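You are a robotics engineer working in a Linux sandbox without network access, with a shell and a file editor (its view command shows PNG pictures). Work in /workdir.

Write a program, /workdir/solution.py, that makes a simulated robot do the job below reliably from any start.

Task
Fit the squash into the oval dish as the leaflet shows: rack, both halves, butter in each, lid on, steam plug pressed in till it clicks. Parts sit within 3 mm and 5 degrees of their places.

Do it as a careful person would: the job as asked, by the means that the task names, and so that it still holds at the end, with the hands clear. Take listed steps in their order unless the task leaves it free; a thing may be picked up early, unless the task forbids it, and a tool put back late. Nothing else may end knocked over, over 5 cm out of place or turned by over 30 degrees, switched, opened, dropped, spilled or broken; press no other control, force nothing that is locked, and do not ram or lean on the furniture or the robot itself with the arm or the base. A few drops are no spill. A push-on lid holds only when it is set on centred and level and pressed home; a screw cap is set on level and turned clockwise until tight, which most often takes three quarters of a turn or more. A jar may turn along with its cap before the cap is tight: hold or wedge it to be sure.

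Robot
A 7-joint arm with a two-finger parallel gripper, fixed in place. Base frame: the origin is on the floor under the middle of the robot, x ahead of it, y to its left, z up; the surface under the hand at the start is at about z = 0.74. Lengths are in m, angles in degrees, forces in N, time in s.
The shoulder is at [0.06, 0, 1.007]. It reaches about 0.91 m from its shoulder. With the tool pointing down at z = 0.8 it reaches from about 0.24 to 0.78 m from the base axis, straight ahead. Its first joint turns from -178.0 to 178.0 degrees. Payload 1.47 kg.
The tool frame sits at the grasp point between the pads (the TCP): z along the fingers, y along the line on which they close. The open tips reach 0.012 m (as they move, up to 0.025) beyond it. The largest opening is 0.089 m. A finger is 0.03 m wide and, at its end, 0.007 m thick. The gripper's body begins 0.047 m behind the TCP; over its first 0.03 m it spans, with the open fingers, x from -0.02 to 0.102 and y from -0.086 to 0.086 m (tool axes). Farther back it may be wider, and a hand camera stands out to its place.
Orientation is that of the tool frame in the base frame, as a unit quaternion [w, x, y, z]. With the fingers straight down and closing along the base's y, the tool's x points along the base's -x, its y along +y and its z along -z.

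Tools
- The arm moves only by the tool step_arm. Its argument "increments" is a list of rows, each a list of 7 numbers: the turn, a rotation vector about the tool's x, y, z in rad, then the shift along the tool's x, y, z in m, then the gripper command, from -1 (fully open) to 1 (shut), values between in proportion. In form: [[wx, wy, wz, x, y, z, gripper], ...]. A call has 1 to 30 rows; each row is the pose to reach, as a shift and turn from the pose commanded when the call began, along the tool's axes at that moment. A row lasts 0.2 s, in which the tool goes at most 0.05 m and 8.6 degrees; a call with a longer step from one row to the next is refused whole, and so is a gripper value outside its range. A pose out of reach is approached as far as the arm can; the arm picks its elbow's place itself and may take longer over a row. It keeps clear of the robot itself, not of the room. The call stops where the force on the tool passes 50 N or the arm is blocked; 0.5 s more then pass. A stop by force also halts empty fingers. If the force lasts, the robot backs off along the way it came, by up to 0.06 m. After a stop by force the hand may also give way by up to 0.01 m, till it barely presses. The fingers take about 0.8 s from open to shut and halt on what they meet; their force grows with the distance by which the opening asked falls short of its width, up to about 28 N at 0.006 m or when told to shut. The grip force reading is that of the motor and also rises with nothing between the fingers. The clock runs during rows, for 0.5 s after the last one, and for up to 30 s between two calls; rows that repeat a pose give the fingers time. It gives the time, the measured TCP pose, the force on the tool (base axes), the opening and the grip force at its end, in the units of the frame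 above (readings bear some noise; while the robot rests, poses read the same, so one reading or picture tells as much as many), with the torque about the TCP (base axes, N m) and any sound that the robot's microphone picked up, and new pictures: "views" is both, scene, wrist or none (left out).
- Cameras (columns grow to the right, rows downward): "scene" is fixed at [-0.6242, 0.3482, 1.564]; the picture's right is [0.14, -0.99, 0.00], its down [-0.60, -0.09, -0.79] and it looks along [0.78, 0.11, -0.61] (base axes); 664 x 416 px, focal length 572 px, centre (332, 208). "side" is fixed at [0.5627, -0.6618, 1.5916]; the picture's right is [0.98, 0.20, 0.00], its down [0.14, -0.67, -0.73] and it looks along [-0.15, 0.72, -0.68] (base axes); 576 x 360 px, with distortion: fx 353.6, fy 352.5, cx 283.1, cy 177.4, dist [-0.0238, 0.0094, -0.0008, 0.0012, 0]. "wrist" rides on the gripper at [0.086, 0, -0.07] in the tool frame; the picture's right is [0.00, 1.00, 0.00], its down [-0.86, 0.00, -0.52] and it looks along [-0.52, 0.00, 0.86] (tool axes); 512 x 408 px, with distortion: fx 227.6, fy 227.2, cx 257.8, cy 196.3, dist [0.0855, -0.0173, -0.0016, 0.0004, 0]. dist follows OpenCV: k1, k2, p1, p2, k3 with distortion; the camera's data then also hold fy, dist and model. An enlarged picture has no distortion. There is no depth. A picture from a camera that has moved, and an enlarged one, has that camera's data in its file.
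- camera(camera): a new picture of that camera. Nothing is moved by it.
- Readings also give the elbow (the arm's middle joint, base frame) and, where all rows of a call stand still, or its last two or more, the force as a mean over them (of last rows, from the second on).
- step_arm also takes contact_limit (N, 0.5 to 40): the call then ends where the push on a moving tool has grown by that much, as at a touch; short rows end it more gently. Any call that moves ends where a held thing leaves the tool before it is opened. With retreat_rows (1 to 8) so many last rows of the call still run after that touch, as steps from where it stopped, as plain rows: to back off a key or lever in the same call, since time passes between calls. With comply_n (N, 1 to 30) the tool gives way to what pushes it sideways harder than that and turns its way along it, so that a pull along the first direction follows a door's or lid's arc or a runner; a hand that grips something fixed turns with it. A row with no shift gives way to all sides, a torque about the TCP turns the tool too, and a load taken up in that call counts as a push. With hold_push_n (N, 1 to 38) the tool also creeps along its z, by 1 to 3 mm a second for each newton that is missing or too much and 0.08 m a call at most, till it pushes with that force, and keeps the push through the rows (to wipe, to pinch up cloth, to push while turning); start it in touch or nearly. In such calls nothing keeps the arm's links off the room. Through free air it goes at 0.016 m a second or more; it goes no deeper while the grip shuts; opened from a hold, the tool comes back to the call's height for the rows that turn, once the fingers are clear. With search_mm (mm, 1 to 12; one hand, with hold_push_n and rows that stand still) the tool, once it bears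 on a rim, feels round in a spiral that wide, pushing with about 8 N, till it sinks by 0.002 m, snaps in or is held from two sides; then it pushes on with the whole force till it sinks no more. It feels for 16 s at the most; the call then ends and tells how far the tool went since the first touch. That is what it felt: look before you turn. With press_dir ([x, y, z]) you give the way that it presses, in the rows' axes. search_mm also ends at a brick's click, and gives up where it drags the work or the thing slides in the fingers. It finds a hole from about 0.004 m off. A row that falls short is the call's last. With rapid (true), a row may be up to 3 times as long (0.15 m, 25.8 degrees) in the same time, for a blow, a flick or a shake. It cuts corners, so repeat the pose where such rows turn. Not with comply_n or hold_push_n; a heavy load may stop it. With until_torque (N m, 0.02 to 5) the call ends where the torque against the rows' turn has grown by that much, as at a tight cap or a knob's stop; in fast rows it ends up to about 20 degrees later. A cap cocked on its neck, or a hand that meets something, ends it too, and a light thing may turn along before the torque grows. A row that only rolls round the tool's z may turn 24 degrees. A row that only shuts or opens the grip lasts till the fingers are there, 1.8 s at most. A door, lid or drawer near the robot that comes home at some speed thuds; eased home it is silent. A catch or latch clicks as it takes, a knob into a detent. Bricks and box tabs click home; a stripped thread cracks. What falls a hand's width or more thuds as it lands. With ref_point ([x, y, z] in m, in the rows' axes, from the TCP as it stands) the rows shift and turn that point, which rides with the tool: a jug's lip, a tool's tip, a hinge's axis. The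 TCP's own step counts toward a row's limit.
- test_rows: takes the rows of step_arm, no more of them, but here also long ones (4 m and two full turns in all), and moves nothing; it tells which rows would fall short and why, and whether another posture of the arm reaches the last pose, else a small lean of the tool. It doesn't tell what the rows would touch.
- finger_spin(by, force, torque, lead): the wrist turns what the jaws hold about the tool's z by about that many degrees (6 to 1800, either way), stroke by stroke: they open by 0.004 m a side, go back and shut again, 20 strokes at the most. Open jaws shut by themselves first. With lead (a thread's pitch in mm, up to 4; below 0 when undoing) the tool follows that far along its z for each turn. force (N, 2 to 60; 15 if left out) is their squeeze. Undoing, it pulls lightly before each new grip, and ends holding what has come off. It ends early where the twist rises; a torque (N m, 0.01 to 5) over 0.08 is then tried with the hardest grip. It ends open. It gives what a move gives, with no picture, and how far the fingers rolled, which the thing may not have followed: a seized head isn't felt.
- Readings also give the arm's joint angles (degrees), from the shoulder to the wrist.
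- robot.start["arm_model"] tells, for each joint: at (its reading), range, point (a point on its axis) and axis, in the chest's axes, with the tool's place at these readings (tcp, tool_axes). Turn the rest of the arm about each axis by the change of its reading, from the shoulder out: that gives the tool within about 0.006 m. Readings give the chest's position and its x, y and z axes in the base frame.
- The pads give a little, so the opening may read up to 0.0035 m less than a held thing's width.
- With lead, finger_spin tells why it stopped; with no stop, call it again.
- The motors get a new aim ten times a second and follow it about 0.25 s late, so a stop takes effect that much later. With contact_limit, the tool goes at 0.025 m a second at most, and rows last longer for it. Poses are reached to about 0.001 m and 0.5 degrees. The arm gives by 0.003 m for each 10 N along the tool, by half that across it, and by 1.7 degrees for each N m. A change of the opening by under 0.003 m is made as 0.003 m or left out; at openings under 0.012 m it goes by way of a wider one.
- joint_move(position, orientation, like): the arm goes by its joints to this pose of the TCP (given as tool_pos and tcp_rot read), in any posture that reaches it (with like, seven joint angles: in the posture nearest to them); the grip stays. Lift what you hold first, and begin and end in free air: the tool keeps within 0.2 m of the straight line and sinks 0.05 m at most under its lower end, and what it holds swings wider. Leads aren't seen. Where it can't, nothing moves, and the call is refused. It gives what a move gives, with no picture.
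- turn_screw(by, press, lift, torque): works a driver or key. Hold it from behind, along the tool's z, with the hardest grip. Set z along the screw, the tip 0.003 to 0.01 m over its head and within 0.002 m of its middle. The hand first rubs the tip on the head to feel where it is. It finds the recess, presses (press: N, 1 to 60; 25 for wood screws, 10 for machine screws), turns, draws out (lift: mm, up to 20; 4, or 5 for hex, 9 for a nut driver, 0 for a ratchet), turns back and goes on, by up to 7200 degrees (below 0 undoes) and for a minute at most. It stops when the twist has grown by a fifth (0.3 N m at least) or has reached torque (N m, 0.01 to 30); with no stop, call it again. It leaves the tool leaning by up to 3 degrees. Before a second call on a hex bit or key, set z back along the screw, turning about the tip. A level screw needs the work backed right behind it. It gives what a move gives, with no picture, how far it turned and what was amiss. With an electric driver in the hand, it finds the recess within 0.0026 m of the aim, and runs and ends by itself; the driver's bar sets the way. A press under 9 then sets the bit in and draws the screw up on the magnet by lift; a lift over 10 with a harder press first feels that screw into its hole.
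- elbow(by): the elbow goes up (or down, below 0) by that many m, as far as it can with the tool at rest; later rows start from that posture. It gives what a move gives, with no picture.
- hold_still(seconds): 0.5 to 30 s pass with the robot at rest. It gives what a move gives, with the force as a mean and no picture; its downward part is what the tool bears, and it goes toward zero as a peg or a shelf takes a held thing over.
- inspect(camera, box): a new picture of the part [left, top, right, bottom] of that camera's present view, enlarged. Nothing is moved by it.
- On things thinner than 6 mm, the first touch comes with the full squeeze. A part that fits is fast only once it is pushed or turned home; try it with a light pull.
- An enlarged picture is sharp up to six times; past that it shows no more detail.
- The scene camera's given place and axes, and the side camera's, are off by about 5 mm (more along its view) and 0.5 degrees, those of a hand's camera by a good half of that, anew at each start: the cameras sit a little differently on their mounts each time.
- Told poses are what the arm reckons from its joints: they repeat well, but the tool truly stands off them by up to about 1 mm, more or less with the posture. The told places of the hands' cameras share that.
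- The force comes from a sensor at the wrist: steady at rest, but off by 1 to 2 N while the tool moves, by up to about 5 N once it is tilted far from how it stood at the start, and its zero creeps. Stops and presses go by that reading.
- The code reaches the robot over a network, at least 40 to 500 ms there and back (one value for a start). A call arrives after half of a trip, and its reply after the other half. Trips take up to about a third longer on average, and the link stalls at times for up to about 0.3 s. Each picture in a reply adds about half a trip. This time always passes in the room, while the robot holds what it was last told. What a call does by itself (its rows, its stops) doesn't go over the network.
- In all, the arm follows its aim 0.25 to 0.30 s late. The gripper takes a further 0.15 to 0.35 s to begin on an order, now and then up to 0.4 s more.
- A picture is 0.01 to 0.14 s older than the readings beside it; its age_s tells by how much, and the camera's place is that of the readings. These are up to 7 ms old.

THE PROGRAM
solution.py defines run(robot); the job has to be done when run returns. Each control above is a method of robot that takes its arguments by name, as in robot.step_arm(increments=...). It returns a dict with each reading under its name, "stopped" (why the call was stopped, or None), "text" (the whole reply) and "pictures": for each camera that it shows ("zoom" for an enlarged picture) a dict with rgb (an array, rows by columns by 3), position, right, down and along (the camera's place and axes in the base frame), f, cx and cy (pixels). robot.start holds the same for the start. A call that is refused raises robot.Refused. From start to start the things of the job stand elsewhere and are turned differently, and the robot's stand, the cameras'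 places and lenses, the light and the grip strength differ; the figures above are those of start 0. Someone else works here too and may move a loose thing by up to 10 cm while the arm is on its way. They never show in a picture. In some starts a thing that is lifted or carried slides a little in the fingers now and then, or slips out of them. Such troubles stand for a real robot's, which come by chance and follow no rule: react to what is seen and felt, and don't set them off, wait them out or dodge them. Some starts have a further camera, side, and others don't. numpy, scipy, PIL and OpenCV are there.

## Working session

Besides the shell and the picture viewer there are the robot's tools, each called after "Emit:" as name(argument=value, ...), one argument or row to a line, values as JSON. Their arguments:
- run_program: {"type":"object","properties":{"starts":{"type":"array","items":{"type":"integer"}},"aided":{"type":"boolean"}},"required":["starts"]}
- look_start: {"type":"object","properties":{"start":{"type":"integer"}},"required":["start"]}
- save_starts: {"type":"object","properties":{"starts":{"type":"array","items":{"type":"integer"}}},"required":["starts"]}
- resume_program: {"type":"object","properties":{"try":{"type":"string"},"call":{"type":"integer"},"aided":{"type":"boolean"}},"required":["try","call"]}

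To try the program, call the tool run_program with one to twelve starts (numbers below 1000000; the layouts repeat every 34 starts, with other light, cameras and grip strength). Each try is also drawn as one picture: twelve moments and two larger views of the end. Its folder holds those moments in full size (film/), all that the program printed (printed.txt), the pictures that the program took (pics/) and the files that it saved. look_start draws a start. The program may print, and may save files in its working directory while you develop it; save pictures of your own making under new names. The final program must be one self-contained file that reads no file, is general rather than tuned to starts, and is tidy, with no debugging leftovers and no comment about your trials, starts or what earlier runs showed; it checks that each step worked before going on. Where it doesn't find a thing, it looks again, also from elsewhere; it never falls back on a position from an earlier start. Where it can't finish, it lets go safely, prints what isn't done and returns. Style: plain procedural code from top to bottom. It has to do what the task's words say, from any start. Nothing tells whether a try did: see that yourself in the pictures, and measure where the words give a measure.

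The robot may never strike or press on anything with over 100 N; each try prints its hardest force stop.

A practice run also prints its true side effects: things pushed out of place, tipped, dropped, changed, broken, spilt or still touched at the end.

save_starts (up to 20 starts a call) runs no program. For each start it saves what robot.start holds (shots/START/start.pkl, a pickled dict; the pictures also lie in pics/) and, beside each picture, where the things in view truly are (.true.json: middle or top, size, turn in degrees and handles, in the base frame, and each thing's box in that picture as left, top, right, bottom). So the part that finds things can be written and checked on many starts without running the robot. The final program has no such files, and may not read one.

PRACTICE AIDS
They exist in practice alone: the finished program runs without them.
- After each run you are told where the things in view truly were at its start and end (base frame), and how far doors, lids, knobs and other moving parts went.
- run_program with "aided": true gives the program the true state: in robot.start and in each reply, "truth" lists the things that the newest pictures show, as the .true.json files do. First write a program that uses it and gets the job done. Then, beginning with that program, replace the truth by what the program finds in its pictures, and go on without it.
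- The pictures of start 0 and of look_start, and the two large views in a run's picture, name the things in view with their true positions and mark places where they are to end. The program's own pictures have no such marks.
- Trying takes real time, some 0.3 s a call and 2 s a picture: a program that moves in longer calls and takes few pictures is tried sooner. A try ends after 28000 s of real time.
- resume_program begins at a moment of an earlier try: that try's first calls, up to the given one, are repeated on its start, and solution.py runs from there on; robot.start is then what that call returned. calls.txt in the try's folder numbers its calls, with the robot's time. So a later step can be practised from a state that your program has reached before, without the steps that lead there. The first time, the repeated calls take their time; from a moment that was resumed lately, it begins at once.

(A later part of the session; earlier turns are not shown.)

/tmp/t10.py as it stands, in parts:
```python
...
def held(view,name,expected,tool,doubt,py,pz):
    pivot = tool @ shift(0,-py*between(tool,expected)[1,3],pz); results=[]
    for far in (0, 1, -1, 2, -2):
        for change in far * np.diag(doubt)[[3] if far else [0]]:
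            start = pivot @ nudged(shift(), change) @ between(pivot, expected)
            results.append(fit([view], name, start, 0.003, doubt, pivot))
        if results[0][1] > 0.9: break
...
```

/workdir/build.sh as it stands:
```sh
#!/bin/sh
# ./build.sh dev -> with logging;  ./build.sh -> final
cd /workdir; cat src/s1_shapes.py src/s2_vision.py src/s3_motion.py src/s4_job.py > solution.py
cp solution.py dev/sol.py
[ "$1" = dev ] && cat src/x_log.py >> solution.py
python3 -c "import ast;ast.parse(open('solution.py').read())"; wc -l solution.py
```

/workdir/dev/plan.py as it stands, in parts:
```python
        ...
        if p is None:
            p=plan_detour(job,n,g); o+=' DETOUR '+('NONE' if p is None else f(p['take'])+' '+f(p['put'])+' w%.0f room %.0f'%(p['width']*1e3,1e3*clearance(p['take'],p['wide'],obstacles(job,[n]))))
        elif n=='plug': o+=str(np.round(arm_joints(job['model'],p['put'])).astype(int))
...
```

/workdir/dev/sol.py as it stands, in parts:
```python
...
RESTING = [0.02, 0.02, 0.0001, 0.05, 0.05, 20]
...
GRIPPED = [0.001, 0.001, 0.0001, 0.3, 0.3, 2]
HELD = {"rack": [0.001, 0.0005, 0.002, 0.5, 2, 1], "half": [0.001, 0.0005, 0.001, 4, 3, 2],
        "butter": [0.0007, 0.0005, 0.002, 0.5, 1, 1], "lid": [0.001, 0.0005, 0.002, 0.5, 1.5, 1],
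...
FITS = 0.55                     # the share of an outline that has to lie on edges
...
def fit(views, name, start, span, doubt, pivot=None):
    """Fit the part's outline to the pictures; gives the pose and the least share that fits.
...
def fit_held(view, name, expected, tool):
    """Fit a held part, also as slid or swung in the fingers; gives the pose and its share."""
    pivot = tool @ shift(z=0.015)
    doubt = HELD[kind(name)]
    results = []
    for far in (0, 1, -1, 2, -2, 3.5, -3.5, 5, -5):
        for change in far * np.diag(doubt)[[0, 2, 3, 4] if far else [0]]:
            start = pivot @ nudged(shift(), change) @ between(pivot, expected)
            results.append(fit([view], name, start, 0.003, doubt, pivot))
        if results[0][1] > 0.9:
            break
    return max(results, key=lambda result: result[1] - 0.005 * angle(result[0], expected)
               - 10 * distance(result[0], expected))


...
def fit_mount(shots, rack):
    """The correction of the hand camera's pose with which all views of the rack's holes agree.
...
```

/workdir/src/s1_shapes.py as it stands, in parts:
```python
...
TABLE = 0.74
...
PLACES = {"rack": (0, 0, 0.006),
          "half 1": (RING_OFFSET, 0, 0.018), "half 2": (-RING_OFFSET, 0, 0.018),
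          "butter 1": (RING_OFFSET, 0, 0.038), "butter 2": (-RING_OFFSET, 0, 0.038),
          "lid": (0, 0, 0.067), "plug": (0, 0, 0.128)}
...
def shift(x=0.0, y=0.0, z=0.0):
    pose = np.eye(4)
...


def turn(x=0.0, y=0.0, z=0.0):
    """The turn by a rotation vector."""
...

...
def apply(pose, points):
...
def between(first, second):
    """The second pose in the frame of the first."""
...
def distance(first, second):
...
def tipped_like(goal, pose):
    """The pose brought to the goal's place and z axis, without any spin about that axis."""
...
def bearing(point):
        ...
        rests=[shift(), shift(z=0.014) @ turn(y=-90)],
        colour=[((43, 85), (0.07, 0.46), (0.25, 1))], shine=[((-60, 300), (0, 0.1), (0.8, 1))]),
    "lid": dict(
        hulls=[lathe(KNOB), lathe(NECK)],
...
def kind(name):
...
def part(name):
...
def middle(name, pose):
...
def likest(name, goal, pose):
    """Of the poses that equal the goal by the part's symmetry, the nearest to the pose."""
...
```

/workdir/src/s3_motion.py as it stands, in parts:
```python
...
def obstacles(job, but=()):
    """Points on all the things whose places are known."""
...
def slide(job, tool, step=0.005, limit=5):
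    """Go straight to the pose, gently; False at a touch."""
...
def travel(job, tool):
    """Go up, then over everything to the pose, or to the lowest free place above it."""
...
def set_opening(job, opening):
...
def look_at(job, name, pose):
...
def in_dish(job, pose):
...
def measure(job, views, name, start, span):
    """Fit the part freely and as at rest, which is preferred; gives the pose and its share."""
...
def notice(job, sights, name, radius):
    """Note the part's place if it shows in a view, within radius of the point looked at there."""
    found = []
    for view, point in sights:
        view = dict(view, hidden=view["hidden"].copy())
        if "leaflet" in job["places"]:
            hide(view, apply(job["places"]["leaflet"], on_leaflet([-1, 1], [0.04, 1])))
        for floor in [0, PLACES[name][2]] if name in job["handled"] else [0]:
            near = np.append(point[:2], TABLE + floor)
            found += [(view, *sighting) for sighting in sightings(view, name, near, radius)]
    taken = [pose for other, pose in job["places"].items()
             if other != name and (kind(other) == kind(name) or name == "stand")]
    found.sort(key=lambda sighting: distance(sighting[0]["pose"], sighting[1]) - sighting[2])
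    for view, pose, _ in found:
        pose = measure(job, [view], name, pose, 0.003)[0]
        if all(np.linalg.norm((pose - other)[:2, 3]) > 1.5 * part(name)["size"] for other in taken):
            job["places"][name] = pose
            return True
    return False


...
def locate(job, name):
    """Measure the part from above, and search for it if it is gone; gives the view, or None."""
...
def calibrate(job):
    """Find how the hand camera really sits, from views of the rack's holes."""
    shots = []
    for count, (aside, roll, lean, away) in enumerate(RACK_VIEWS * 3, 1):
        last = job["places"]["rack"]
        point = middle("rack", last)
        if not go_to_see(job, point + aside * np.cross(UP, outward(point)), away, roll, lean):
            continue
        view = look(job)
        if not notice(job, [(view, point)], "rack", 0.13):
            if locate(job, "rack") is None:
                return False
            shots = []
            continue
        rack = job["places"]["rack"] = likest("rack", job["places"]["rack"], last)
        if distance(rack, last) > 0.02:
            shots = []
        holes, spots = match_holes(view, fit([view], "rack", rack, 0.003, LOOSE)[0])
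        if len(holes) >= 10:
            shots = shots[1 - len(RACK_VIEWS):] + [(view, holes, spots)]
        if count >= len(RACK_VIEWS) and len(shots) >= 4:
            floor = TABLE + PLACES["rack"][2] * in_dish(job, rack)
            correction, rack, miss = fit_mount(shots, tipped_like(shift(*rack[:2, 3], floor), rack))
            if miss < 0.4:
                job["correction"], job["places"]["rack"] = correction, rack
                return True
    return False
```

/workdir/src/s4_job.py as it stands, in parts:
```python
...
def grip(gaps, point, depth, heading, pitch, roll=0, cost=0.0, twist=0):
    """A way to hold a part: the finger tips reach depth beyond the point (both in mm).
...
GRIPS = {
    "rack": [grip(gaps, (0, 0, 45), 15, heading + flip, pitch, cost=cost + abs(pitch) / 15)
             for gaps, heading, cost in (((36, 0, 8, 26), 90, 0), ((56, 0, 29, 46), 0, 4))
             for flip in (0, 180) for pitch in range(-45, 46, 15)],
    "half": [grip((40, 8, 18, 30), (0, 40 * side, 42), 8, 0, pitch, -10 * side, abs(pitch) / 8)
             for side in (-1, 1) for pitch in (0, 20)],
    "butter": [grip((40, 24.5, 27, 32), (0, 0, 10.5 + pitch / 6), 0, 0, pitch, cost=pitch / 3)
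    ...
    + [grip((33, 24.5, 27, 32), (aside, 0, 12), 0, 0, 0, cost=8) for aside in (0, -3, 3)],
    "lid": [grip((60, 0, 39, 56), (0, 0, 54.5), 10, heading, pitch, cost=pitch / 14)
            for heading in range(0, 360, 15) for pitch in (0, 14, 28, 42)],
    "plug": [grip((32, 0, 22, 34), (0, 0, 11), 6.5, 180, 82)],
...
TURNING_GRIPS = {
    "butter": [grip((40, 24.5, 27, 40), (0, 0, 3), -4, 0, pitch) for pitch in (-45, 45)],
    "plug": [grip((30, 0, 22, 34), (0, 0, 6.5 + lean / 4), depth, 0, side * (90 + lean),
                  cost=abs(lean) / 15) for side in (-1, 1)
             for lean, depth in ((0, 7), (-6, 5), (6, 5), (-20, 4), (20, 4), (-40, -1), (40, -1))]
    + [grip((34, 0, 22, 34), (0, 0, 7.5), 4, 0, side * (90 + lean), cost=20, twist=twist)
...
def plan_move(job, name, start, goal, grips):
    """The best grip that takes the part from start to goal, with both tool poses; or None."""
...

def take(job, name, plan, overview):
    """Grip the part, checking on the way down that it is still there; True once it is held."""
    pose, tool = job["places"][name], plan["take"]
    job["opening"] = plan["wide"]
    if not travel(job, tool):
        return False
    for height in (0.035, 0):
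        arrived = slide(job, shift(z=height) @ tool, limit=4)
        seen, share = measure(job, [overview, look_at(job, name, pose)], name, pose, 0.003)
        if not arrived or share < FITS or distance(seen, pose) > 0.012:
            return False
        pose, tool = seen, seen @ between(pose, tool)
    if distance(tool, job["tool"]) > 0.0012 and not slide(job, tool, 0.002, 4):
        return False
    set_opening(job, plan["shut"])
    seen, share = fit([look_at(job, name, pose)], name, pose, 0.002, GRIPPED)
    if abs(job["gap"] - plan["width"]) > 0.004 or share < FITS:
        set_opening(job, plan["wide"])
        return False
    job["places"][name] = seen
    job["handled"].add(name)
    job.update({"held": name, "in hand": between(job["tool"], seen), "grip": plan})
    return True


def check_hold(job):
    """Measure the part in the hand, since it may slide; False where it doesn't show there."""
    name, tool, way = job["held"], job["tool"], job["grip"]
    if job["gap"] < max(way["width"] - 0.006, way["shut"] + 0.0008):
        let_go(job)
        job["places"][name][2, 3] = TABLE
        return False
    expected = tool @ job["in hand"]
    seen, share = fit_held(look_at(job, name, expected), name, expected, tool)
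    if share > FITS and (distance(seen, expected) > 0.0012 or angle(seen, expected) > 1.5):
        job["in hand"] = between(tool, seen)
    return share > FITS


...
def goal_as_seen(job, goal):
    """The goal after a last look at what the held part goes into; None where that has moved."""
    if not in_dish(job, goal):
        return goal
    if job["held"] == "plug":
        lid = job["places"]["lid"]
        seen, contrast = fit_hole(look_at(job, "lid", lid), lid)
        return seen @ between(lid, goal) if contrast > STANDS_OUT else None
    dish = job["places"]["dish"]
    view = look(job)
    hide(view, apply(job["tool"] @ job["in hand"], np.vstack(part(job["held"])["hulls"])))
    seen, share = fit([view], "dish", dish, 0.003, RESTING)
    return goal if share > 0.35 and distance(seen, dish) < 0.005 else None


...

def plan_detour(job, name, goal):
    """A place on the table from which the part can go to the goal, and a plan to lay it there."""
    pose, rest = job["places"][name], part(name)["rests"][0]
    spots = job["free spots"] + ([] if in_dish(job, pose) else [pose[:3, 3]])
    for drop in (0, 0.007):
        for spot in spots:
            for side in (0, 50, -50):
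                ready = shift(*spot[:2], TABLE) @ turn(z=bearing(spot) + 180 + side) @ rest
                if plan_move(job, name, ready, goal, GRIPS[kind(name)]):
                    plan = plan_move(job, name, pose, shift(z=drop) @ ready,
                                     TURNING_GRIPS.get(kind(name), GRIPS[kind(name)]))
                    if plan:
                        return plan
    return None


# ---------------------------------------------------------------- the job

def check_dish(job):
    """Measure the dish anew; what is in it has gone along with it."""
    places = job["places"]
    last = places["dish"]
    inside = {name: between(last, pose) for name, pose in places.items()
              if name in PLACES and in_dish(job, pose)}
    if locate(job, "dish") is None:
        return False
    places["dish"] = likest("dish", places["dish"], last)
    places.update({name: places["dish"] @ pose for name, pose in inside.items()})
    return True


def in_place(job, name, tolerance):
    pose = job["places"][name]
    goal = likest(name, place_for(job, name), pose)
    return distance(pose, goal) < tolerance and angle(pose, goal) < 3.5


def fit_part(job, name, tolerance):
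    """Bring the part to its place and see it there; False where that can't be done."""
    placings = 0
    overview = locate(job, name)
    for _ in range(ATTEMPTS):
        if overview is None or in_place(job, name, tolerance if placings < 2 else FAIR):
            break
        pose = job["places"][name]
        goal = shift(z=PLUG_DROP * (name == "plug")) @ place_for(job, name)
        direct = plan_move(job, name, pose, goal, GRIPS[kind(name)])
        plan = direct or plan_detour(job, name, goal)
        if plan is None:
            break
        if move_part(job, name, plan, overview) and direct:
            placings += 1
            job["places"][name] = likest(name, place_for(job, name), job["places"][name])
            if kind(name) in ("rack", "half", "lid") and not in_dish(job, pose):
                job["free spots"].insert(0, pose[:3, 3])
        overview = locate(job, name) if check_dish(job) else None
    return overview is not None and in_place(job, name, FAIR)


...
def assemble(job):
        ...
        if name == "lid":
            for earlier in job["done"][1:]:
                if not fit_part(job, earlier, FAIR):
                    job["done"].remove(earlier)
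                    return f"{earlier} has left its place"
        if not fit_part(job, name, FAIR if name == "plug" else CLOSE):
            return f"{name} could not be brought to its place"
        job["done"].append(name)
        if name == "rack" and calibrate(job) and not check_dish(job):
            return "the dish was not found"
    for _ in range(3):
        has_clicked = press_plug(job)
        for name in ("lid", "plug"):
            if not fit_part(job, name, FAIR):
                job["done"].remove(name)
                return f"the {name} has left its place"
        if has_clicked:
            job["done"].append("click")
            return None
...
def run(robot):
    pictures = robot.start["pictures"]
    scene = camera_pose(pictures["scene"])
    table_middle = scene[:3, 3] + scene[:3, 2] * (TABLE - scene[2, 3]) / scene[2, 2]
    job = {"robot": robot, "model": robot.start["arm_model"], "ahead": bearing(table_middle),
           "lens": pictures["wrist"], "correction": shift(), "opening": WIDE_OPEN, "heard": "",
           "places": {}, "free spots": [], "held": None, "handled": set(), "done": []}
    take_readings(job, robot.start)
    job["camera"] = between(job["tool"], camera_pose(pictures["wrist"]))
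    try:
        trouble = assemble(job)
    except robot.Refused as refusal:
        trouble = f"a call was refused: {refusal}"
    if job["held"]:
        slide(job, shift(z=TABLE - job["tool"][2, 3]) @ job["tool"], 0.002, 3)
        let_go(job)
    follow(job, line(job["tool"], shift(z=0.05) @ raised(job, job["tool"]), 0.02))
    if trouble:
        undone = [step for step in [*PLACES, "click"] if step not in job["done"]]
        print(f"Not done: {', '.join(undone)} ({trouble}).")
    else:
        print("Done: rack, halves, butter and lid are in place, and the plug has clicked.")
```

```bash
cd /workdir && cat src/x_log.py && cat dev/ed.py && cat dev/mock.py && cat dev/mock.sh dev/bad.sh dev/show.sh
```

```text
# ================= dev-only logging (not part of the final program)
import pickle as _pk, time as _tm, traceback as _tb, sys as _sys
_LOG = dict(pics=[], fits=[], calls=[]); _S = dict(t=0, truth=None, depth=0)
_NAMES={'rack':('steaming rack',.03),'half':('small squash half',.025),'butter':('herb butter round',.009),'lid':('domed lid',.0303),'plug':('steam plug',.0015),'dish':('oval dish',.037),'stand':('plug stand',.007)}
np.set_printoptions(suppress=True, precision=1, linewidth=200)
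def _err(name, T):
    n, h = _NAMES[kind(name)]; c = apply(T, [0, 0, h])
    o = '%s tilt %.1f' % (c * 1e3, tilt(T))
    ts = [t for t in _S['truth'] or [] if t['name'] == n]
    if ts:
        t = min(ts, key=lambda t: np.linalg.norm(t['centre'] - c))
        o += ' ERR %s ttilt %s' % ((c - t['centre']) * 1e3, t['tilt'])
        if not part(name)['round']: o += ' dyaw %.1f' % (wrap(2 * (np.degrees(np.arctan2(T[1, 0], T[0, 0])) - t['yaw'])) / 2)
    return o
def _say(*a): print('%6.1f' % _S['t'], ' ' * _S['depth'], *a)
class _Proxy:
    def __init__(s, r): s._r = r; s.start = r.start; s.Refused = r.Refused
    def __getattr__(s, n):
        def f(**k):
            r = getattr(s._r, n)(**k); _S['t'] = r.get('t', _S['t'])
            _LOG['calls'].append((n, {a: b for a, b in r.items() if a not in ('pictures', 'text')}))
            if r.get('pictures'):
                _S['truth'] = r.get('truth'); j = _S['job']
                for p in r['pictures'].values():
                    p['id'] = len(_LOG['pics']) + 1
                    _LOG['pics'].append(dict(pic=dict(p, rgb=cv2.imencode('.png', np.asarray(p['rgb']))[1]), T=j['tool'], gap=j['gap'], truth=r.get('truth'), corr=j['correction'], held=j['held'], places=dict(j['places']), call=len(_LOG['calls'])))
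            if r.get('stopped') or r.get('heard'): _say('call', len(_LOG['calls']), 'STOP', (r.get('stopped') or '')[:90], 'heard', r.get('heard'), 'F', r.get('force'), r.get('tool_pos'))
            return r
        return f
def _trace(fn, show):
    g = globals()[fn]
    def w(*a, **k):
        if a and isinstance(a[0], dict) and 'robot' in a[0]: _S['job'] = a[0]
        _S['depth'] += 1
        try: r = g(*a, **k)
        finally: _S['depth'] -= 1
        o = show(r, *a, **k)
        if o is not None: _say(fn, o)
        return r
    globals()[fn] = w
def _fit(r, views, name, start, span, doubt=None, pivot=None, up=2):
    who = _sys._getframe(up).f_code.co_name
    if who in ('locate', 'take', 'goal_as_seen', 'notice'):
        _LOG['fits'].append(dict(who=who, ids=[v.get('id') for v in views], name=name, start=start, pose=r[0], share=r[1], doubt=doubt))
        return '%s %s pics %s share %.2f %s' % (who, name, [v.get('id') for v in views], r[1], _err(name, r[0]))
def _tl(T): return '%s lean %.0f roll %.0f' % (T[:3, 3] * 1e3, 180 - tilt(T), lean_and_roll(T)[1])
def _last(): return next(c for n, c in reversed(_LOG['calls']) if 'joint angles' in c)
_trace('take_readings', lambda r, *a: None)
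_trace('fit', _fit); _trace('measure', lambda r, j, *a: _fit(r, *a, up=3))
_trace('fit_glass', lambda r, v, p, s: 'contrast %.1f %s' % (r[1], _err('lid', r[0])))
_trace('fit_hole', lambda r, v, p: 'contrast %.1f moved %s %s' % (r[1], (r[0] - p)[:3, 3] * 1e3, _err('lid', r[0])))
_trace('goal_as_seen', lambda r, j, g: '-> False' if r is None else None)
_trace('move_joints', lambda r, j, t: ('FAILED %s' % _tl(t)) if not r else 'from %s' % [c['joint angles'] for n, c in _LOG['calls'] if 'joint angles' in c][-2])
_trace('fit_held', lambda r, v, n, e, t: 'share %.2f moved %.1f mm %.1f deg' % (r[1], distance(r[0], e) * 1e3, angle(r[0], e)))
_trace('fit_mount', lambda r, s, k: 'corr %s %s miss %.2f holes %s %s' % (r[0][:3, 3] * 1e3, turn_vector(r[0]) * 10, r[2], [len(x[1]) for x in s], _err('rack', r[1])))
_trace('fit_leaflet', lambda r, *a: '%s yaw %.0f' % (apply(r, [0, .0965, 0]) * 1e3, turn_vector(r)[2]) + str([(t['centre'], t['yaw']) for p in _LOG['pics'] for t in p['truth'] or [] if 'leaflet' in t['name']][:1]))
_trace('follow', lambda r, j, p, **k: None if r or _last().get('stopped') else 'FELL SHORT %s of %s %s' % (_tl(j['tool']), _tl(p[-1]), _last()['joint angles']))
_trace('plan_move', lambda r, j, n, *a: '%s ' % n + ('NONE' if r is None else 'take %s put %s w %.0f' % (_tl(r['take']), _tl(r['put']), r['width'] * 1e3)))
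_trace('take', lambda r, j, n, *a: '%s %s gap %s grip %s call %d %s' % (n, r, j['gap'], _last()['grasp_force'], len(_LOG['calls']), _last()['joint angles']))
_trace('check_hold', lambda r, j, *a: '%s pic %d gap %s ' % (r, len(_LOG['pics']), j['gap']) + (_err(j['held'], j['tool'] @ j['in hand']) + ' inhand %s' % (j['in hand'][:3, 3] * 1e3) if j['held'] else 'LOST'))
_trace('set_down', lambda r, j, g: '%s ' % r + ('off %s F %s %s' % ((j['tool'] - tool_for(j, g))[:3, 3] * 1e3, j['force'], _last()['joint angles']) if j['held'] else ''))
_trace('in_place', lambda r, j, n, t: '%s %s off %s' % (n, r, (j['places'][n] - place_for(j, n))[:3, 3] * 1e3))
_trace('press_plug', lambda r, j: '%s %s' % (r, [c['force'] for n, c in _LOG['calls'][-26:] if 'force' in c and c['force'][2] > 3]))
for _n in ('survey', 'calibrate', 'fit_part', 'put_back', 'move_part'):
    _trace(_n, lambda r, j, *a: '%s -> %s' % (a[0] if a else '', r))
_trace('go_to_see', lambda r, j, *a, **k: None if r else 'FAILED %s' % (a,))
_run = run
def run(robot):
    t = _tm.time(), _tm.process_time()
    try: _run(_Proxy(robot))
    except Exception: print(_tb.format_exc())
    print('real %.0f s cpu %.0f s calls %d pics %d' % (_tm.time() - t[0], _tm.process_time() - t[1], len(_LOG['calls']), len(_LOG['pics'])))
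    print('\n' * 3000)
    _pk.dump(_LOG, open('log.pkl', 'wb'))
import glob
def rep(old,new,cnt=1):
    hits=[f for f in sorted(glob.glob('/workdir/src/s[1-4]*.py'))+['/workdir/src/x_log.py'] if old in open(f).read()]
    assert len(hits)==1,(hits,old)
    s=open(hits[0]).read(); assert s.count(old)==cnt,(s.count(old),old)
    open(hits[0],'w').write(s.replace(old,new))
def fn(name,new):
    hits=[f for f in sorted(glob.glob('/workdir/src/s[1-4]*.py')) if '\ndef %s('%name in open(f).read()]
    assert len(hits)==1,name
    s=open(hits[0]).read(); a=s.index('\ndef %s('%name)+1; b=s.find('\n\n\n',a)
    s=s[:a]+(new.strip('\n')+(s[b:] if b>0 else '\n') if new else s[b+3:])
    open(hits[0],'w').write(s)
"""Kinematic mock: runs the whole job with perfect vision; reports joint margins and arm clearance."""
import sys; sys.path.insert(0,'/workdir')
from dev.plan import *
import dev.sol as S
class Refused(Exception): pass
class Mock:
    Refused=Refused
    def __init__(s,k,seed=None):
        d=load(k)[0]; s.m=d['arm_model']; s.j=np.array(s.m['at']); s.gap=.089; s.P=mk(k)['places']; s.held=None; s.notes=[]; s.t=0; s.jm=0
        s.start=dict(d,**s.reply()); s.margin=np.full(7,999.); s.room=(9,''); s.arm=9; s.job=None
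    def T(s): return arm_pose(s.m,s.j)[0]
    def reply(s,**k):
        T=s.T(); x,y,z,w=Rotation.from_matrix(T[:3,:3]).as_quat()
        return {'tool_pos':T[:3,3],'tcp_rot':[w,x,y,z],'finger_gap':s.gap,'force':[0,0,0],'joint angles':list(s.j),'stopped':None,'heard':'snap',**k}
    def check(s,lim):
        lo,hi=np.transpose(s.m['range']); s.margin=np.minimum(s.margin,np.minimum(s.j-lo,hi-s.j))
        T,_,p=arm_pose(s.m,s.j); L=apply(s.P['leaflet'],part('leaflet')['body'])
        c=clearance(T,s.gap,L)
        if s.job and s.job['held']:
            B=apply(T@s.job['in hand'],part(s.job['held'])['body'][::4]); c=min(c,np.linalg.norm(B[:,None]-L[::2],axis=2).min())
        if c<s.room[0]: s.room=(c,s.job and (s.job['held'],len(s.job['done'])))
        A=np.vstack([np.linspace(p[3],p[5],6),np.linspace(p[5],p[6],3)]); s.arm=min(s.arm,np.linalg.norm(A[:,None]-L,axis=2).min())
    def step_arm(s,increments,views=None,**lim):
        T0=s.T(); lo,hi=np.transpose(s.m['range']); prev=np.zeros(7)
        assert len(increments)<=30
        for r in np.array(increments):
            assert np.linalg.norm((r-prev)[3:6])<=.05,('long',r,prev)
            assert angle(turn(*np.degrees(r[:3])),turn(*np.degrees(prev[:3])))<=8.6,('turn',r,prev)
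            prev=r; tool=T0@shift(*r[3:6])@turn(*np.degrees(r[:3])); s.t+=.2
            for _ in range(6):
                now,axes,points=arm_pose(s.m,s.j)
                miss=np.append(tool[:3,3]-now[:3,3],0.3*now[:3,:3]@np.radians(turn_vector(between(now,tool))))
                if np.linalg.norm(miss)<1e-4: break
                rates=np.hstack([np.cross(axes,now[:3,3]-points),0.3*axes]).T
                s.j=np.clip(s.j+np.degrees(rates.T@np.linalg.solve(rates@rates.T+1e-5*np.eye(6),miss)),lo,hi)
            s.gap=max((1-r[6])/2*.089,s.width if getattr(s,'width',None) else 0); s.check(lim)
            if np.linalg.norm(miss)>.003:
                s.notes.append('SHORT %s %s %s'%(np.round(s.j).astype(int),s.job['held'],len(s.job['done']))); break
        s.t+=.7; return s.reply()
    def joint_move(s,position,orientation,like):
        w,x,y,z=orientation; T=shift(*position); T[:3,:3]=Rotation.from_quat([x,y,z,w]).as_matrix()
        if 180-tilt(T)>60: s.notes.append('jm lean %.0f'%(180-tilt(T))); raise Refused()
        if abs(s.j[2])>70: s.notes.append('jm from %.0f %s'%(s.j[2],s.job and s.job['held']))
        s.j=np.array(like); s.jm+=1; d=between(s.T(),T); g=s.gap
        s.step_arm([[*np.radians(turn_vector(d)),*d[:3,3],0]]); s.gap=g; return s.reply()
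def patch(R):
    def look(job,at=None):
        R.job=job; return dict(pose=job['tool']@job['camera'])
    S.look=look; S.hide=lambda *a:None
    def notice(job,sights,name,radius): job['places'].update({name:R.P[name].copy()} if name in R.P else {}); return True
    S.notice=notice; S.fit_leaflet=lambda *a:R.P['leaflet']
    S.measure=lambda job,v,n,*a:(R.P[n].copy() if not part(n)['round'] else tipped_like(R.P[n],a[0]),1)
    S.fit=lambda v,n,st,*a:(st,1); S.fit_glass=lambda v,p,s:(p,5); S.fit_hole=lambda v,p:(p,5)
    S.match_holes=lambda *a:([0]*20,0); S.fit_mount=lambda sh,r:(shift(),r,.1)
    def take(job,name,plan,o):
        R.width=plan['width']; return O['take'](job,name,plan,o)
    def let_go(job):
        n=job['held']; P=job['tool']@job['in hand']
        if n=='plug': P[2,3]=TABLE+(.128 if in_dish(job,P) else .011)
        if not in_dish(job,P): R.notes.append('laid '+n)
        R.P[n]=P; R.width=0; O['let_go'](job)
    S.take=take; S.let_go=let_go
O=dict(take=S.take,let_go=S.let_go)
if __name__=='__main__':
    import io,contextlib
    for k in range(int(sys.argv[1]),int(sys.argv[2])):
        R=Mock(k); patch(R); b=io.StringIO()
        with contextlib.redirect_stdout(b):
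            try: S.run(R)
            except AssertionError as e: print('ASSERT',e)
        print(k,b.getvalue().strip()[:70 if 'Done' not in b.getvalue() else 4],'t%.0f jm%d'%(R.t,R.jm),R.margin.astype(int),'room %.0f %s arm %.0f'%(R.room[0]*1e3,R.room[1],R.arm*1e3),R.notes[:6],flush=True)
export OMP_NUM_THREADS=1; cd /workdir
(python3 -m dev.mock 0 17 $1 > /tmp/a.txt 2>&1 & python3 -m dev.mock 17 34 $1 > /tmp/b.txt 2>&1; wait); cat /tmp/a.txt /tmp/b.txt | tr -s ' ' | cut -c1-260
#!/bin/sh
# show only the unusual lines of runs
for r in "$@"; do echo "== $r"; grep -E 'share 0\.[0-5]|LOST|FELL|FAILED|-> False|take .* False|set_down False|put_back|NONE|Traceback|Error|^Not|^Done|^real|press_plug|in_place .*False off \[ *-?[0-9]\.[0-9]? +-?[0-9]\.|contrast [01]\.' runs/$r/printed.txt | cut -c1-${W:-150} | awk '{k=$2$3$4$5; if(k!=p) print; p=k}' | head -${N:-14}; done
#!/bin/sh
# show.sh RUN t0 t1 [extra-exclude-regex]
grep -v '^$' runs/$1/printed.txt | grep -vE "fit_part|move_part|move_joints from|STOP stopped in row [0-9]*: the force on the tool changed${4:+|$4}" | sed -e 's/measure //; s/check_hold/hold/; s/share //' | tr -s ' ' | cut -c1-${W:-140} | uniq | awk -v a=$2 -v b=$3 '$1+0>=a && $1+0<=b'
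```

```bash
cd /workdir && cat dev/lg.py dev/held.py dev/placeerr.py; ls dev; ls runs* -d; ls /tmp/*.py
```

```text
import sys,time; sys.path.insert(0,'/workdir')
from dev.plan import *
from dev.mont import mont
np.set_printoptions(suppress=True,precision=1,linewidth=200)
_c={}
def LOG(r):
    if r not in _c: _c[r]=pickle.load(open(glob.glob('/workdir/runs/%s/log.pkl'%r)[0],'rb'))
    return _c[r]
def E(r,i): return LOG(r)['pics'][i-1]
def V(r,i):
    l=E(r,i); v=make_view(dict(l['pic'],rgb=cv2.imdecode(l['pic']['rgb'],1)),l['corr']); hide_hand(v,l['T'],l['gap']); return v
def terr(l,name,T):
    n,h=NAMES[kind(name)]; c=apply(T,[0,0,h]); ts=[t for t in l['truth'] or [] if t['name']==n]
    if not ts: return None,None
    t=min(ts,key=lambda t:np.linalg.norm(t['centre']-c)); return (c-t['centre'])*1e3,t
def draw(v,name,T,label='',span=.002,size=300,also=None):
    e=match_edges(v,coloured(v,part(name)['colour']+part(name).get('shine',[])),name,T,span); px=project(v,apply(T,outline(v,name,T)[0]))[0]
    c=(px.min(0)+px.max(0))/2; k=size/(1.35*np.ptp(px,axis=0).max()); M=np.array([[k,0,size/2-k*c[0]],[0,k,size/2-k*c[1]]])
    im=cv2.warpAffine(np.uint8(255*v['rgb'][...,::-1].clip(0,1)**.7),M,(size,size),flags=cv2.INTER_CUBIC); h=cv2.warpAffine(v['hidden'],M,(size,size))>.5
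    cv2.drawContours(im,cv2.findContours(np.uint8(h),1,1)[0],-1,(255,0,255),1)
    f=lambda p:tuple(np.int32(np.round(M@np.r_[p,1])).tolist())
    for p in px: cv2.circle(im,f(p),1,(255,255,0),-1)
    for p,o in zip(e['pixels'],e['worth']>e['worth'].max(initial=0)*.9): cv2.circle(im,f(p),1,(0,255,0) if o else (0,0,255),-1)
    cv2.putText(im,label,(3,14),0,.45,(0,255,255),1); return im
if __name__=='__main__':
    cols,w=int(sys.argv[1]),int(sys.argv[2]); ims=[]
    for a in sys.argv[3:]:
        if '_' in a: r=a; continue
        im=cv2.imdecode(E(r,int(a))['pic']['rgb'],1)[...,::-1].copy(); cv2.putText(im,r+' '+a,(3,20),0,.7,(0,255,255),2); ims.append(im)
    cv2.imwrite('/tmp/m1.png',mont(ims,cols,w,int(w*408/512)))
from dev.lg import *
for r in sys.argv[1:]:
    L=LOG(r); prev=None; o=''
    print('==',r)
    for i,l in enumerate(L['pics'],1):
        if l['held']:
            n=NAMES[kind(l['held'])][0]
            def s(l):
                ts=[t for t in l['truth'] or [] if t['name']==n]
                if not ts: return '-'
                t=min(ts,key=lambda t:np.linalg.norm(t['centre']-l['T'][:3,3]))
                return '%s t%d'%(np.round(apply(np.linalg.inv(l['T']),t['centre'])*1e3).astype(int),t['tilt'])
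            if prev!=l['held']: o+='\n%d %s: %s'%(i,l['held'],s(L['pics'][i-2]))
            o+=' | '+s(l)
        prev=l['held']
    print(o)
import sys; sys.path.insert(0,'/workdir')
from dev.lg import *
def T(c):
    w,x,y,z=c['tcp_rot']; t=shift(*c['tool_pos']); t[:3,:3]=Rotation.from_quat([x,y,z,w]).as_matrix(); return t
R=[]
for r in sys.argv[1:]:
    L=LOG(r); F=L['fits']; P=L['pics']
    for k,f in enumerate(F):
        if f['who']=='take' and len(f['ids'])==1 and f['share']>.55 and f['name']!='plug':
            n=f['name']; i=f['ids'][0]; two=F[k-1]; O1=next(g for g in F[k::-1] if g['who']=='locate' and g['name']==n)['pose']
            O2=next((g for g in F[k:] if g['who']=='locate' and g['name']==n),None)
            h=[j for j in range(i+1,i+9) if j<=len(P) and all(P[q-1]['held'] for q in range(i+1,j+1))]
            if O2 is None or O2['share']<.55 or len(h)!=4: continue
            c=P[h[-1]-1]['call']
            while not('finger_gap' in L['calls'][c][1] and L['calls'][c][1]['finger_gap']>P[i-1]['gap']+.003): c+=1
            Tp=T(L['calls'][c][1]); Tt=P[i-1]['T']; B=f['pose']
            A=fit([V(r,i-1)],n,two['pose'],.002,GRIPPED)[0]
            ref=fit_held(V(r,i),n,B,Tt)[0]; Tl=P[h[-1]-1]['T']; last=fit_held(V(r,h[-1]),n,Tl@between(Tt,ref),Tl)[0]
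            ch=between(Tl,last)@np.linalg.inv(between(Tt,ref))
            new=shift(*(middle(n,O1)-middle(n,A))*[1,1,0])@B; two2=shift(*(middle(n,two['pose'])-middle(n,A))*[1,1,0])@B
            chh=ch if kind(n)=='half' else np.eye(4)
            est=[Tp@chh@between(Tt,B),Tp@chh@between(Tt,new),Tp@ch@between(Tt,new),Tp@chh@between(Tt,two2)]
            loc=turn(z=bearing(Tp[:3,3]))[:2,:2]
            e=np.array([((O2['pose']-q)[:2,3]*1e3)@loc for q in est]); R.append(np.linalg.norm(e,axis=1))
            print(r[4:],i,n,'re' if distance(O1,O2['pose'])<.02 else '',*e)
R=np.array(R); print(np.round(np.sqrt((R**2).mean(0)),2).tolist(),R.max(0))
bad.sh
cal1.py
col.py
common.py
corr4.npy
draw.py
ed.py
geo.py
held.py
lay.py
leaf.pkl
lg.py
logm.py
mock.py
mock.sh
mont.py
placeerr.py
plan.py
show.sh
sol.py
t1.py
t2.py
truecal.py
runs
/tmp/e1.py
/tmp/e2.py
/tmp/e3.py
/tmp/t1.py
/tmp/t10.py
/tmp/t2.py
/tmp/t3.py
/tmp/t4.py
/tmp/t5.py
/tmp/t6.py
/tmp/t7.py
/tmp/t8.py
/tmp/t9.py
```

```bash
cd /workdir && cat > /tmp/e4.py <<'EOF'
import sys; sys.path.insert(0,'/workdir')
from dev.ed import *
fn('check_dish','''
def check_dish(job):
    """Measure the dish anew; what is in it has gone along with it.

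    The lid hides the dish's rim, so a dish with its lid in place is followed by the knob.
    """
    places = job["places"]
    inside = [name for name in PLACES if name in places and in_dish(job, places[name])]
    if "lid" in inside and "lid" not in job["done"]:
        return True
    mark = "lid" if "lid" in inside else "dish"
    last = places[mark]
    if locate(job, mark) is None:
        return False
    places[mark] = likest(mark, places[mark], last)
    if mark == "dish" or distance(places[mark], last) > 0.01:
        for name in {"dish", *inside} - {mark}:
            places[name] = places[mark] @ between(last, places[name])
    return True
''')
rep('''    seen, share = fit([view], "dish", dish, 0.003, RESTING)
''','''    seen, share = fit([view], "dish", dish, 0.003, GRIPPED)
''')
rep('''        if name == "rack" and calibrate(job) and not check_dish(job):
            return "the dish was not found"
''','')
rep('''            floor = TABLE + PLACES["rack"][2] * in_dish(job, rack)
            correction, rack, miss = fit_mount(shots, tipped_like(shift(*rack[:2, 3], floor), rack))
''','''            correction, rack, miss = fit_mount(shots, tipped_like(shift(*rack[:2, 3], TABLE), rack))
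''')
fn('take','''
def take(job, name, plan, overview):
    """Grip the part, checking on the way down that it is still there; True once it is held.

    The overview tells best where the part was, the close views how the grip has moved it.
    """
    pose, tool = job["places"][name], plan["take"]
    job["opening"] = plan["wide"]
    if not travel(job, tool):
        return False
    for height in (0.035, 0):
        arrived = slide(job, shift(z=height) @ tool, limit=4)
        view = look_at(job, name, pose)
        seen, share = measure(job, [overview, view], name, pose, 0.003)
        if not arrived or share < FITS or distance(seen, pose) > 0.012:
            return False
        pose, tool = seen, seen @ between(pose, tool)
    before = fit([view], name, pose, 0.002, GRIPPED)[0]
    bias = (middle(name, before) - middle(name, job["places"][name]))[:2]
    if name == "plug" or np.linalg.norm(bias) > 0.003:
        bias *= 0
    if distance(tool, job["tool"]) > 0.0012 and not slide(job, tool, 0.002, 4):
        return False
    set_opening(job, plan["shut"])
    view = look_at(job, name, pose)
    seen, share = fit([view], name, pose, 0.002, GRIPPED)
    if abs(job["gap"] - plan["width"]) > 0.004 or share < FITS:
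        set_opening(job, plan["wide"])
        return False
    pose = job["places"][name] = shift(*-bias) @ seen
    job["handled"].add(name)
    job.update({"held": name, "grip": plan, "in hand": between(job["tool"], pose),
                "as seen": between(pose, fit_held(view, name, seen, job["tool"])[0])})
    return True
''')
rep('''    expected = tool @ job["in hand"]
''','''    expected = tool @ job["in hand"] @ job["as seen"]
''')
rep('''        job["in hand"] = between(tool, seen)
''','''        job["in hand"] = between(tool, seen) @ np.linalg.inv(job["as seen"])
''')
rep('''    pivot = tool @ shift(z=0.015)
''','''    pivot = tool @ shift(0, -0.3 * between(tool, expected)[1, 3], 0.02)
''')
rep('''"half": [0.001, 0.0005, 0.001, 4, 3, 2]''','''"half": [0.0007, 0.0004, 0.0007, 4, 2.5, 2]''')
rep('''        colour=[((43, 85), (0.07, 0.46), (0.25, 1))], shine=[((-60, 300), (0, 0.1), (0.8, 1))]),''',
'''        colour=[((43, 85), (0.07, 0.46), (0.25, 1))],
        shine=[((-60, 300), (0, 0.1), (0.8, 1)), ((28, 60), (0.3, 0.68), (0.2, 1))]),''')
# far things
rep('''range(-45, 46, 15)],''','''range(-75, 76, 15)],''')
rep('''for side in (-1, 1) for pitch in (0, 20)],''','''for side in (-1, 1) for pitch in (0, 20, 40)],''')
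rep('''    "lid": [grip((60, 0, 39, 56), (0, 0, 54.5), 10, heading, pitch, cost=pitch / 14)
            for heading in range(0, 360, 15) for pitch in (0, 14, 28, 42)],''',
'''    "lid": [grip((60, 0, 39, 56), (0, 0, max(54.5, 48 + pitch / 7)), 10, heading, pitch,
                 cost=pitch / 14) for heading in range(0, 360, 15) for pitch in range(0, 71, 14)],''')
fn('plan_detour','''
def plan_detour(job, name, goal):
    """A plan to lay the part on a free spot of the table from which it can go to the goal."""
    shape, others = part(name), obstacles(job, but=[name])
    owners = ["lid", "half 2", "half 1", "rack"] if shape["round"] else []
    lies = []
    for spot in [job["first seen"][owner] for owner in owners + [name] if owner in job["first seen"]]:
        facing = shift(*spot[:2, 3], TABLE) @ turn(z=bearing(spot[:3, 3]) + 180)
        lies += ([facing @ turn(z=side) @ shape["rests"][0] for side in (0, 50, -50)]
                 if shape["round"] else [spot])
    for drop in (0, 0.007):
        for lie in lies:
            if (cdist(apply(lie, shape["body"])[:, :2], others[:, :2]).min() > 0.008
                    and plan_move(job, name, lie, goal, GRIPS[kind(name)])):
                plan = plan_move(job, name, job["places"][name], shift(z=drop) @ lie,
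                                 TURNING_GRIPS.get(kind(name), GRIPS[kind(name)]))
                if plan:
                    return plan
    return None
''')
rep('''            if kind(name) in ("rack", "half", "lid") and not in_dish(job, pose):
                job["free spots"].insert(0, pose[:3, 3])
''','')
rep('''"free spots": [], ''','''"first seen": {}, ''')
rep('''            job["places"][name] = pose
            return True
''','''            job["places"][name] = pose
            job["first seen"].setdefault(name, pose)
            return True
''')
EOF
python3 /tmp/e4.py && ./build.sh dev && cat dev/plan.py && ls runs && ls runs/012_start5 && python3 - <<'EOF'
import sys; sys.path.insert(0,'/workdir')
from dev.lg import *
import os
for r in sorted(os.listdir('runs')):
    if not os.path.exists('runs/%s/log.pkl'%r): continue
    L=LOG(r)
    if not isinstance(L,dict) or 'pics' not in L: continue
    prev={}
    for i,l in enumerate(L['pics'],1):
        for t in l['truth'] or []:
            if t['name'] in('steaming rack','domed lid','oval dish','steam plug','plug stand'):
                p=prev.get(t['name']); c=np.array(t['centre'])
                if p is not None and .02<np.linalg.norm(c-p[0])<.12 and abs(c[2]-p[0][2])<.002 and c[2]<.775:
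                    print(r,i,t['name'],'r %.3f -> %.3f d %.3f yaw %s -> %s'%(np.hypot(p[0][0]-.06,p[0][1]),np.hypot(c[0]-.06,c[1]),np.linalg.norm(c-p[0]),p[1],t['yaw']),'tool',l['T'][:3,3]-p[0])
                prev[t['name']]=(c,t['yaw'])
    _=None
EOF
```

```text
1404 solution.py
import sys,time; sys.path.insert(0,'/workdir')
from dev.common import *
from dev.sol import *
NAMES={'rack':('steaming rack',.03),'half':('small squash half',.025),'butter':('herb butter round',.009),'lid':('domed lid',.0303),'plug':('steam plug',.0015),'dish':('oval dish',.037),'stand':('plug stand',.007)}
def tpose(k,t): return shift(*t['centre'])@turn(z=t['yaw'])@(turn(y=-90) if t['tilt']>45 else shift())@shift(z=-NAMES[k][1])
def mk(s):
    d,th=load(s); P={}
    for k,(n,h) in NAMES.items():
        for i,t in enumerate([t for t in th if t['name']==n]): P[k+(' %d'%(i+1) if k in('half','butter') else '')]=tpose(k,t)
    for t in th:
        if 'leaflet' in t['name']: P['leaflet']=shift(*t['centre'][:2],TABLE)@turn(z=t['yaw'])@shift(y=-.0965)
    P.setdefault('leaflet',pickle.load(open('/workdir/dev/leaf.pkl','rb'))[s])
    return dict(model=d['arm_model'],places=P,held=None,gap=.089,opening=.089,**{'free spots':[]})
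if __name__=='__main__':
  for s in range(int(sys.argv[1]),int(sys.argv[2])):
    job=mk(s); o='%2d'%s; t0=time.time()
    for n in PLACES:
        g=shift(z=PLUG_DROP*(n=='plug'))@place_for(job,n); p=plan_move(job,n,job['places'][n],g,GRIPS[kind(n)])
        f=lambda T:'%.0f/%.0f'%(180-tilt(T),lean_and_roll(T)[1])
        o+=' | %s '%n[0]+('NONE' if p is None else f(p['take'])+' '+f(p['put'])+('E' if n=='rack' and p['width']>.02 else ''))
        if p is None:
            p=plan_detour(job,n,g); o+=' DETOUR '+('NONE' if p is None else f(p['take'])+' '+f(p['put'])+' w%.0f room %.0f'%(p['width']*1e3,1e3*clearance(p['take'],p['wide'],obstacles(job,[n]))))
        elif n=='plug': o+=str(np.round(arm_joints(job['model'],p['put'])).astype(int))
        if n[0]=='h': job['free spots'].append(job['places'][n][:3,3])
        job['places'][n]=place_for(job,n)
    print(o,'%.0fs'%(time.time()-t0),flush=True)
003_start6
004_start4
005_start4
006_start4
007_start9
008_start4
009_start4
009_start5
010_start0
010_start11
010_start4
010_start5
011_start11
012_start0
012_start11
012_start13
012_start5
calls.txt
film
film.png
log.pkl
pics
printed.txt
solution.py
012_start11 101 domed lid r 0.652 -> 0.601 d 0.088 yaw 85.0 -> 86.0 tool [0.  0.  0.1]
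012_start5 4 steaming rack r 0.798 -> 0.872 d 0.080 yaw -139.0 -> -139.0 tool [-0.  -0.   0.1]
```

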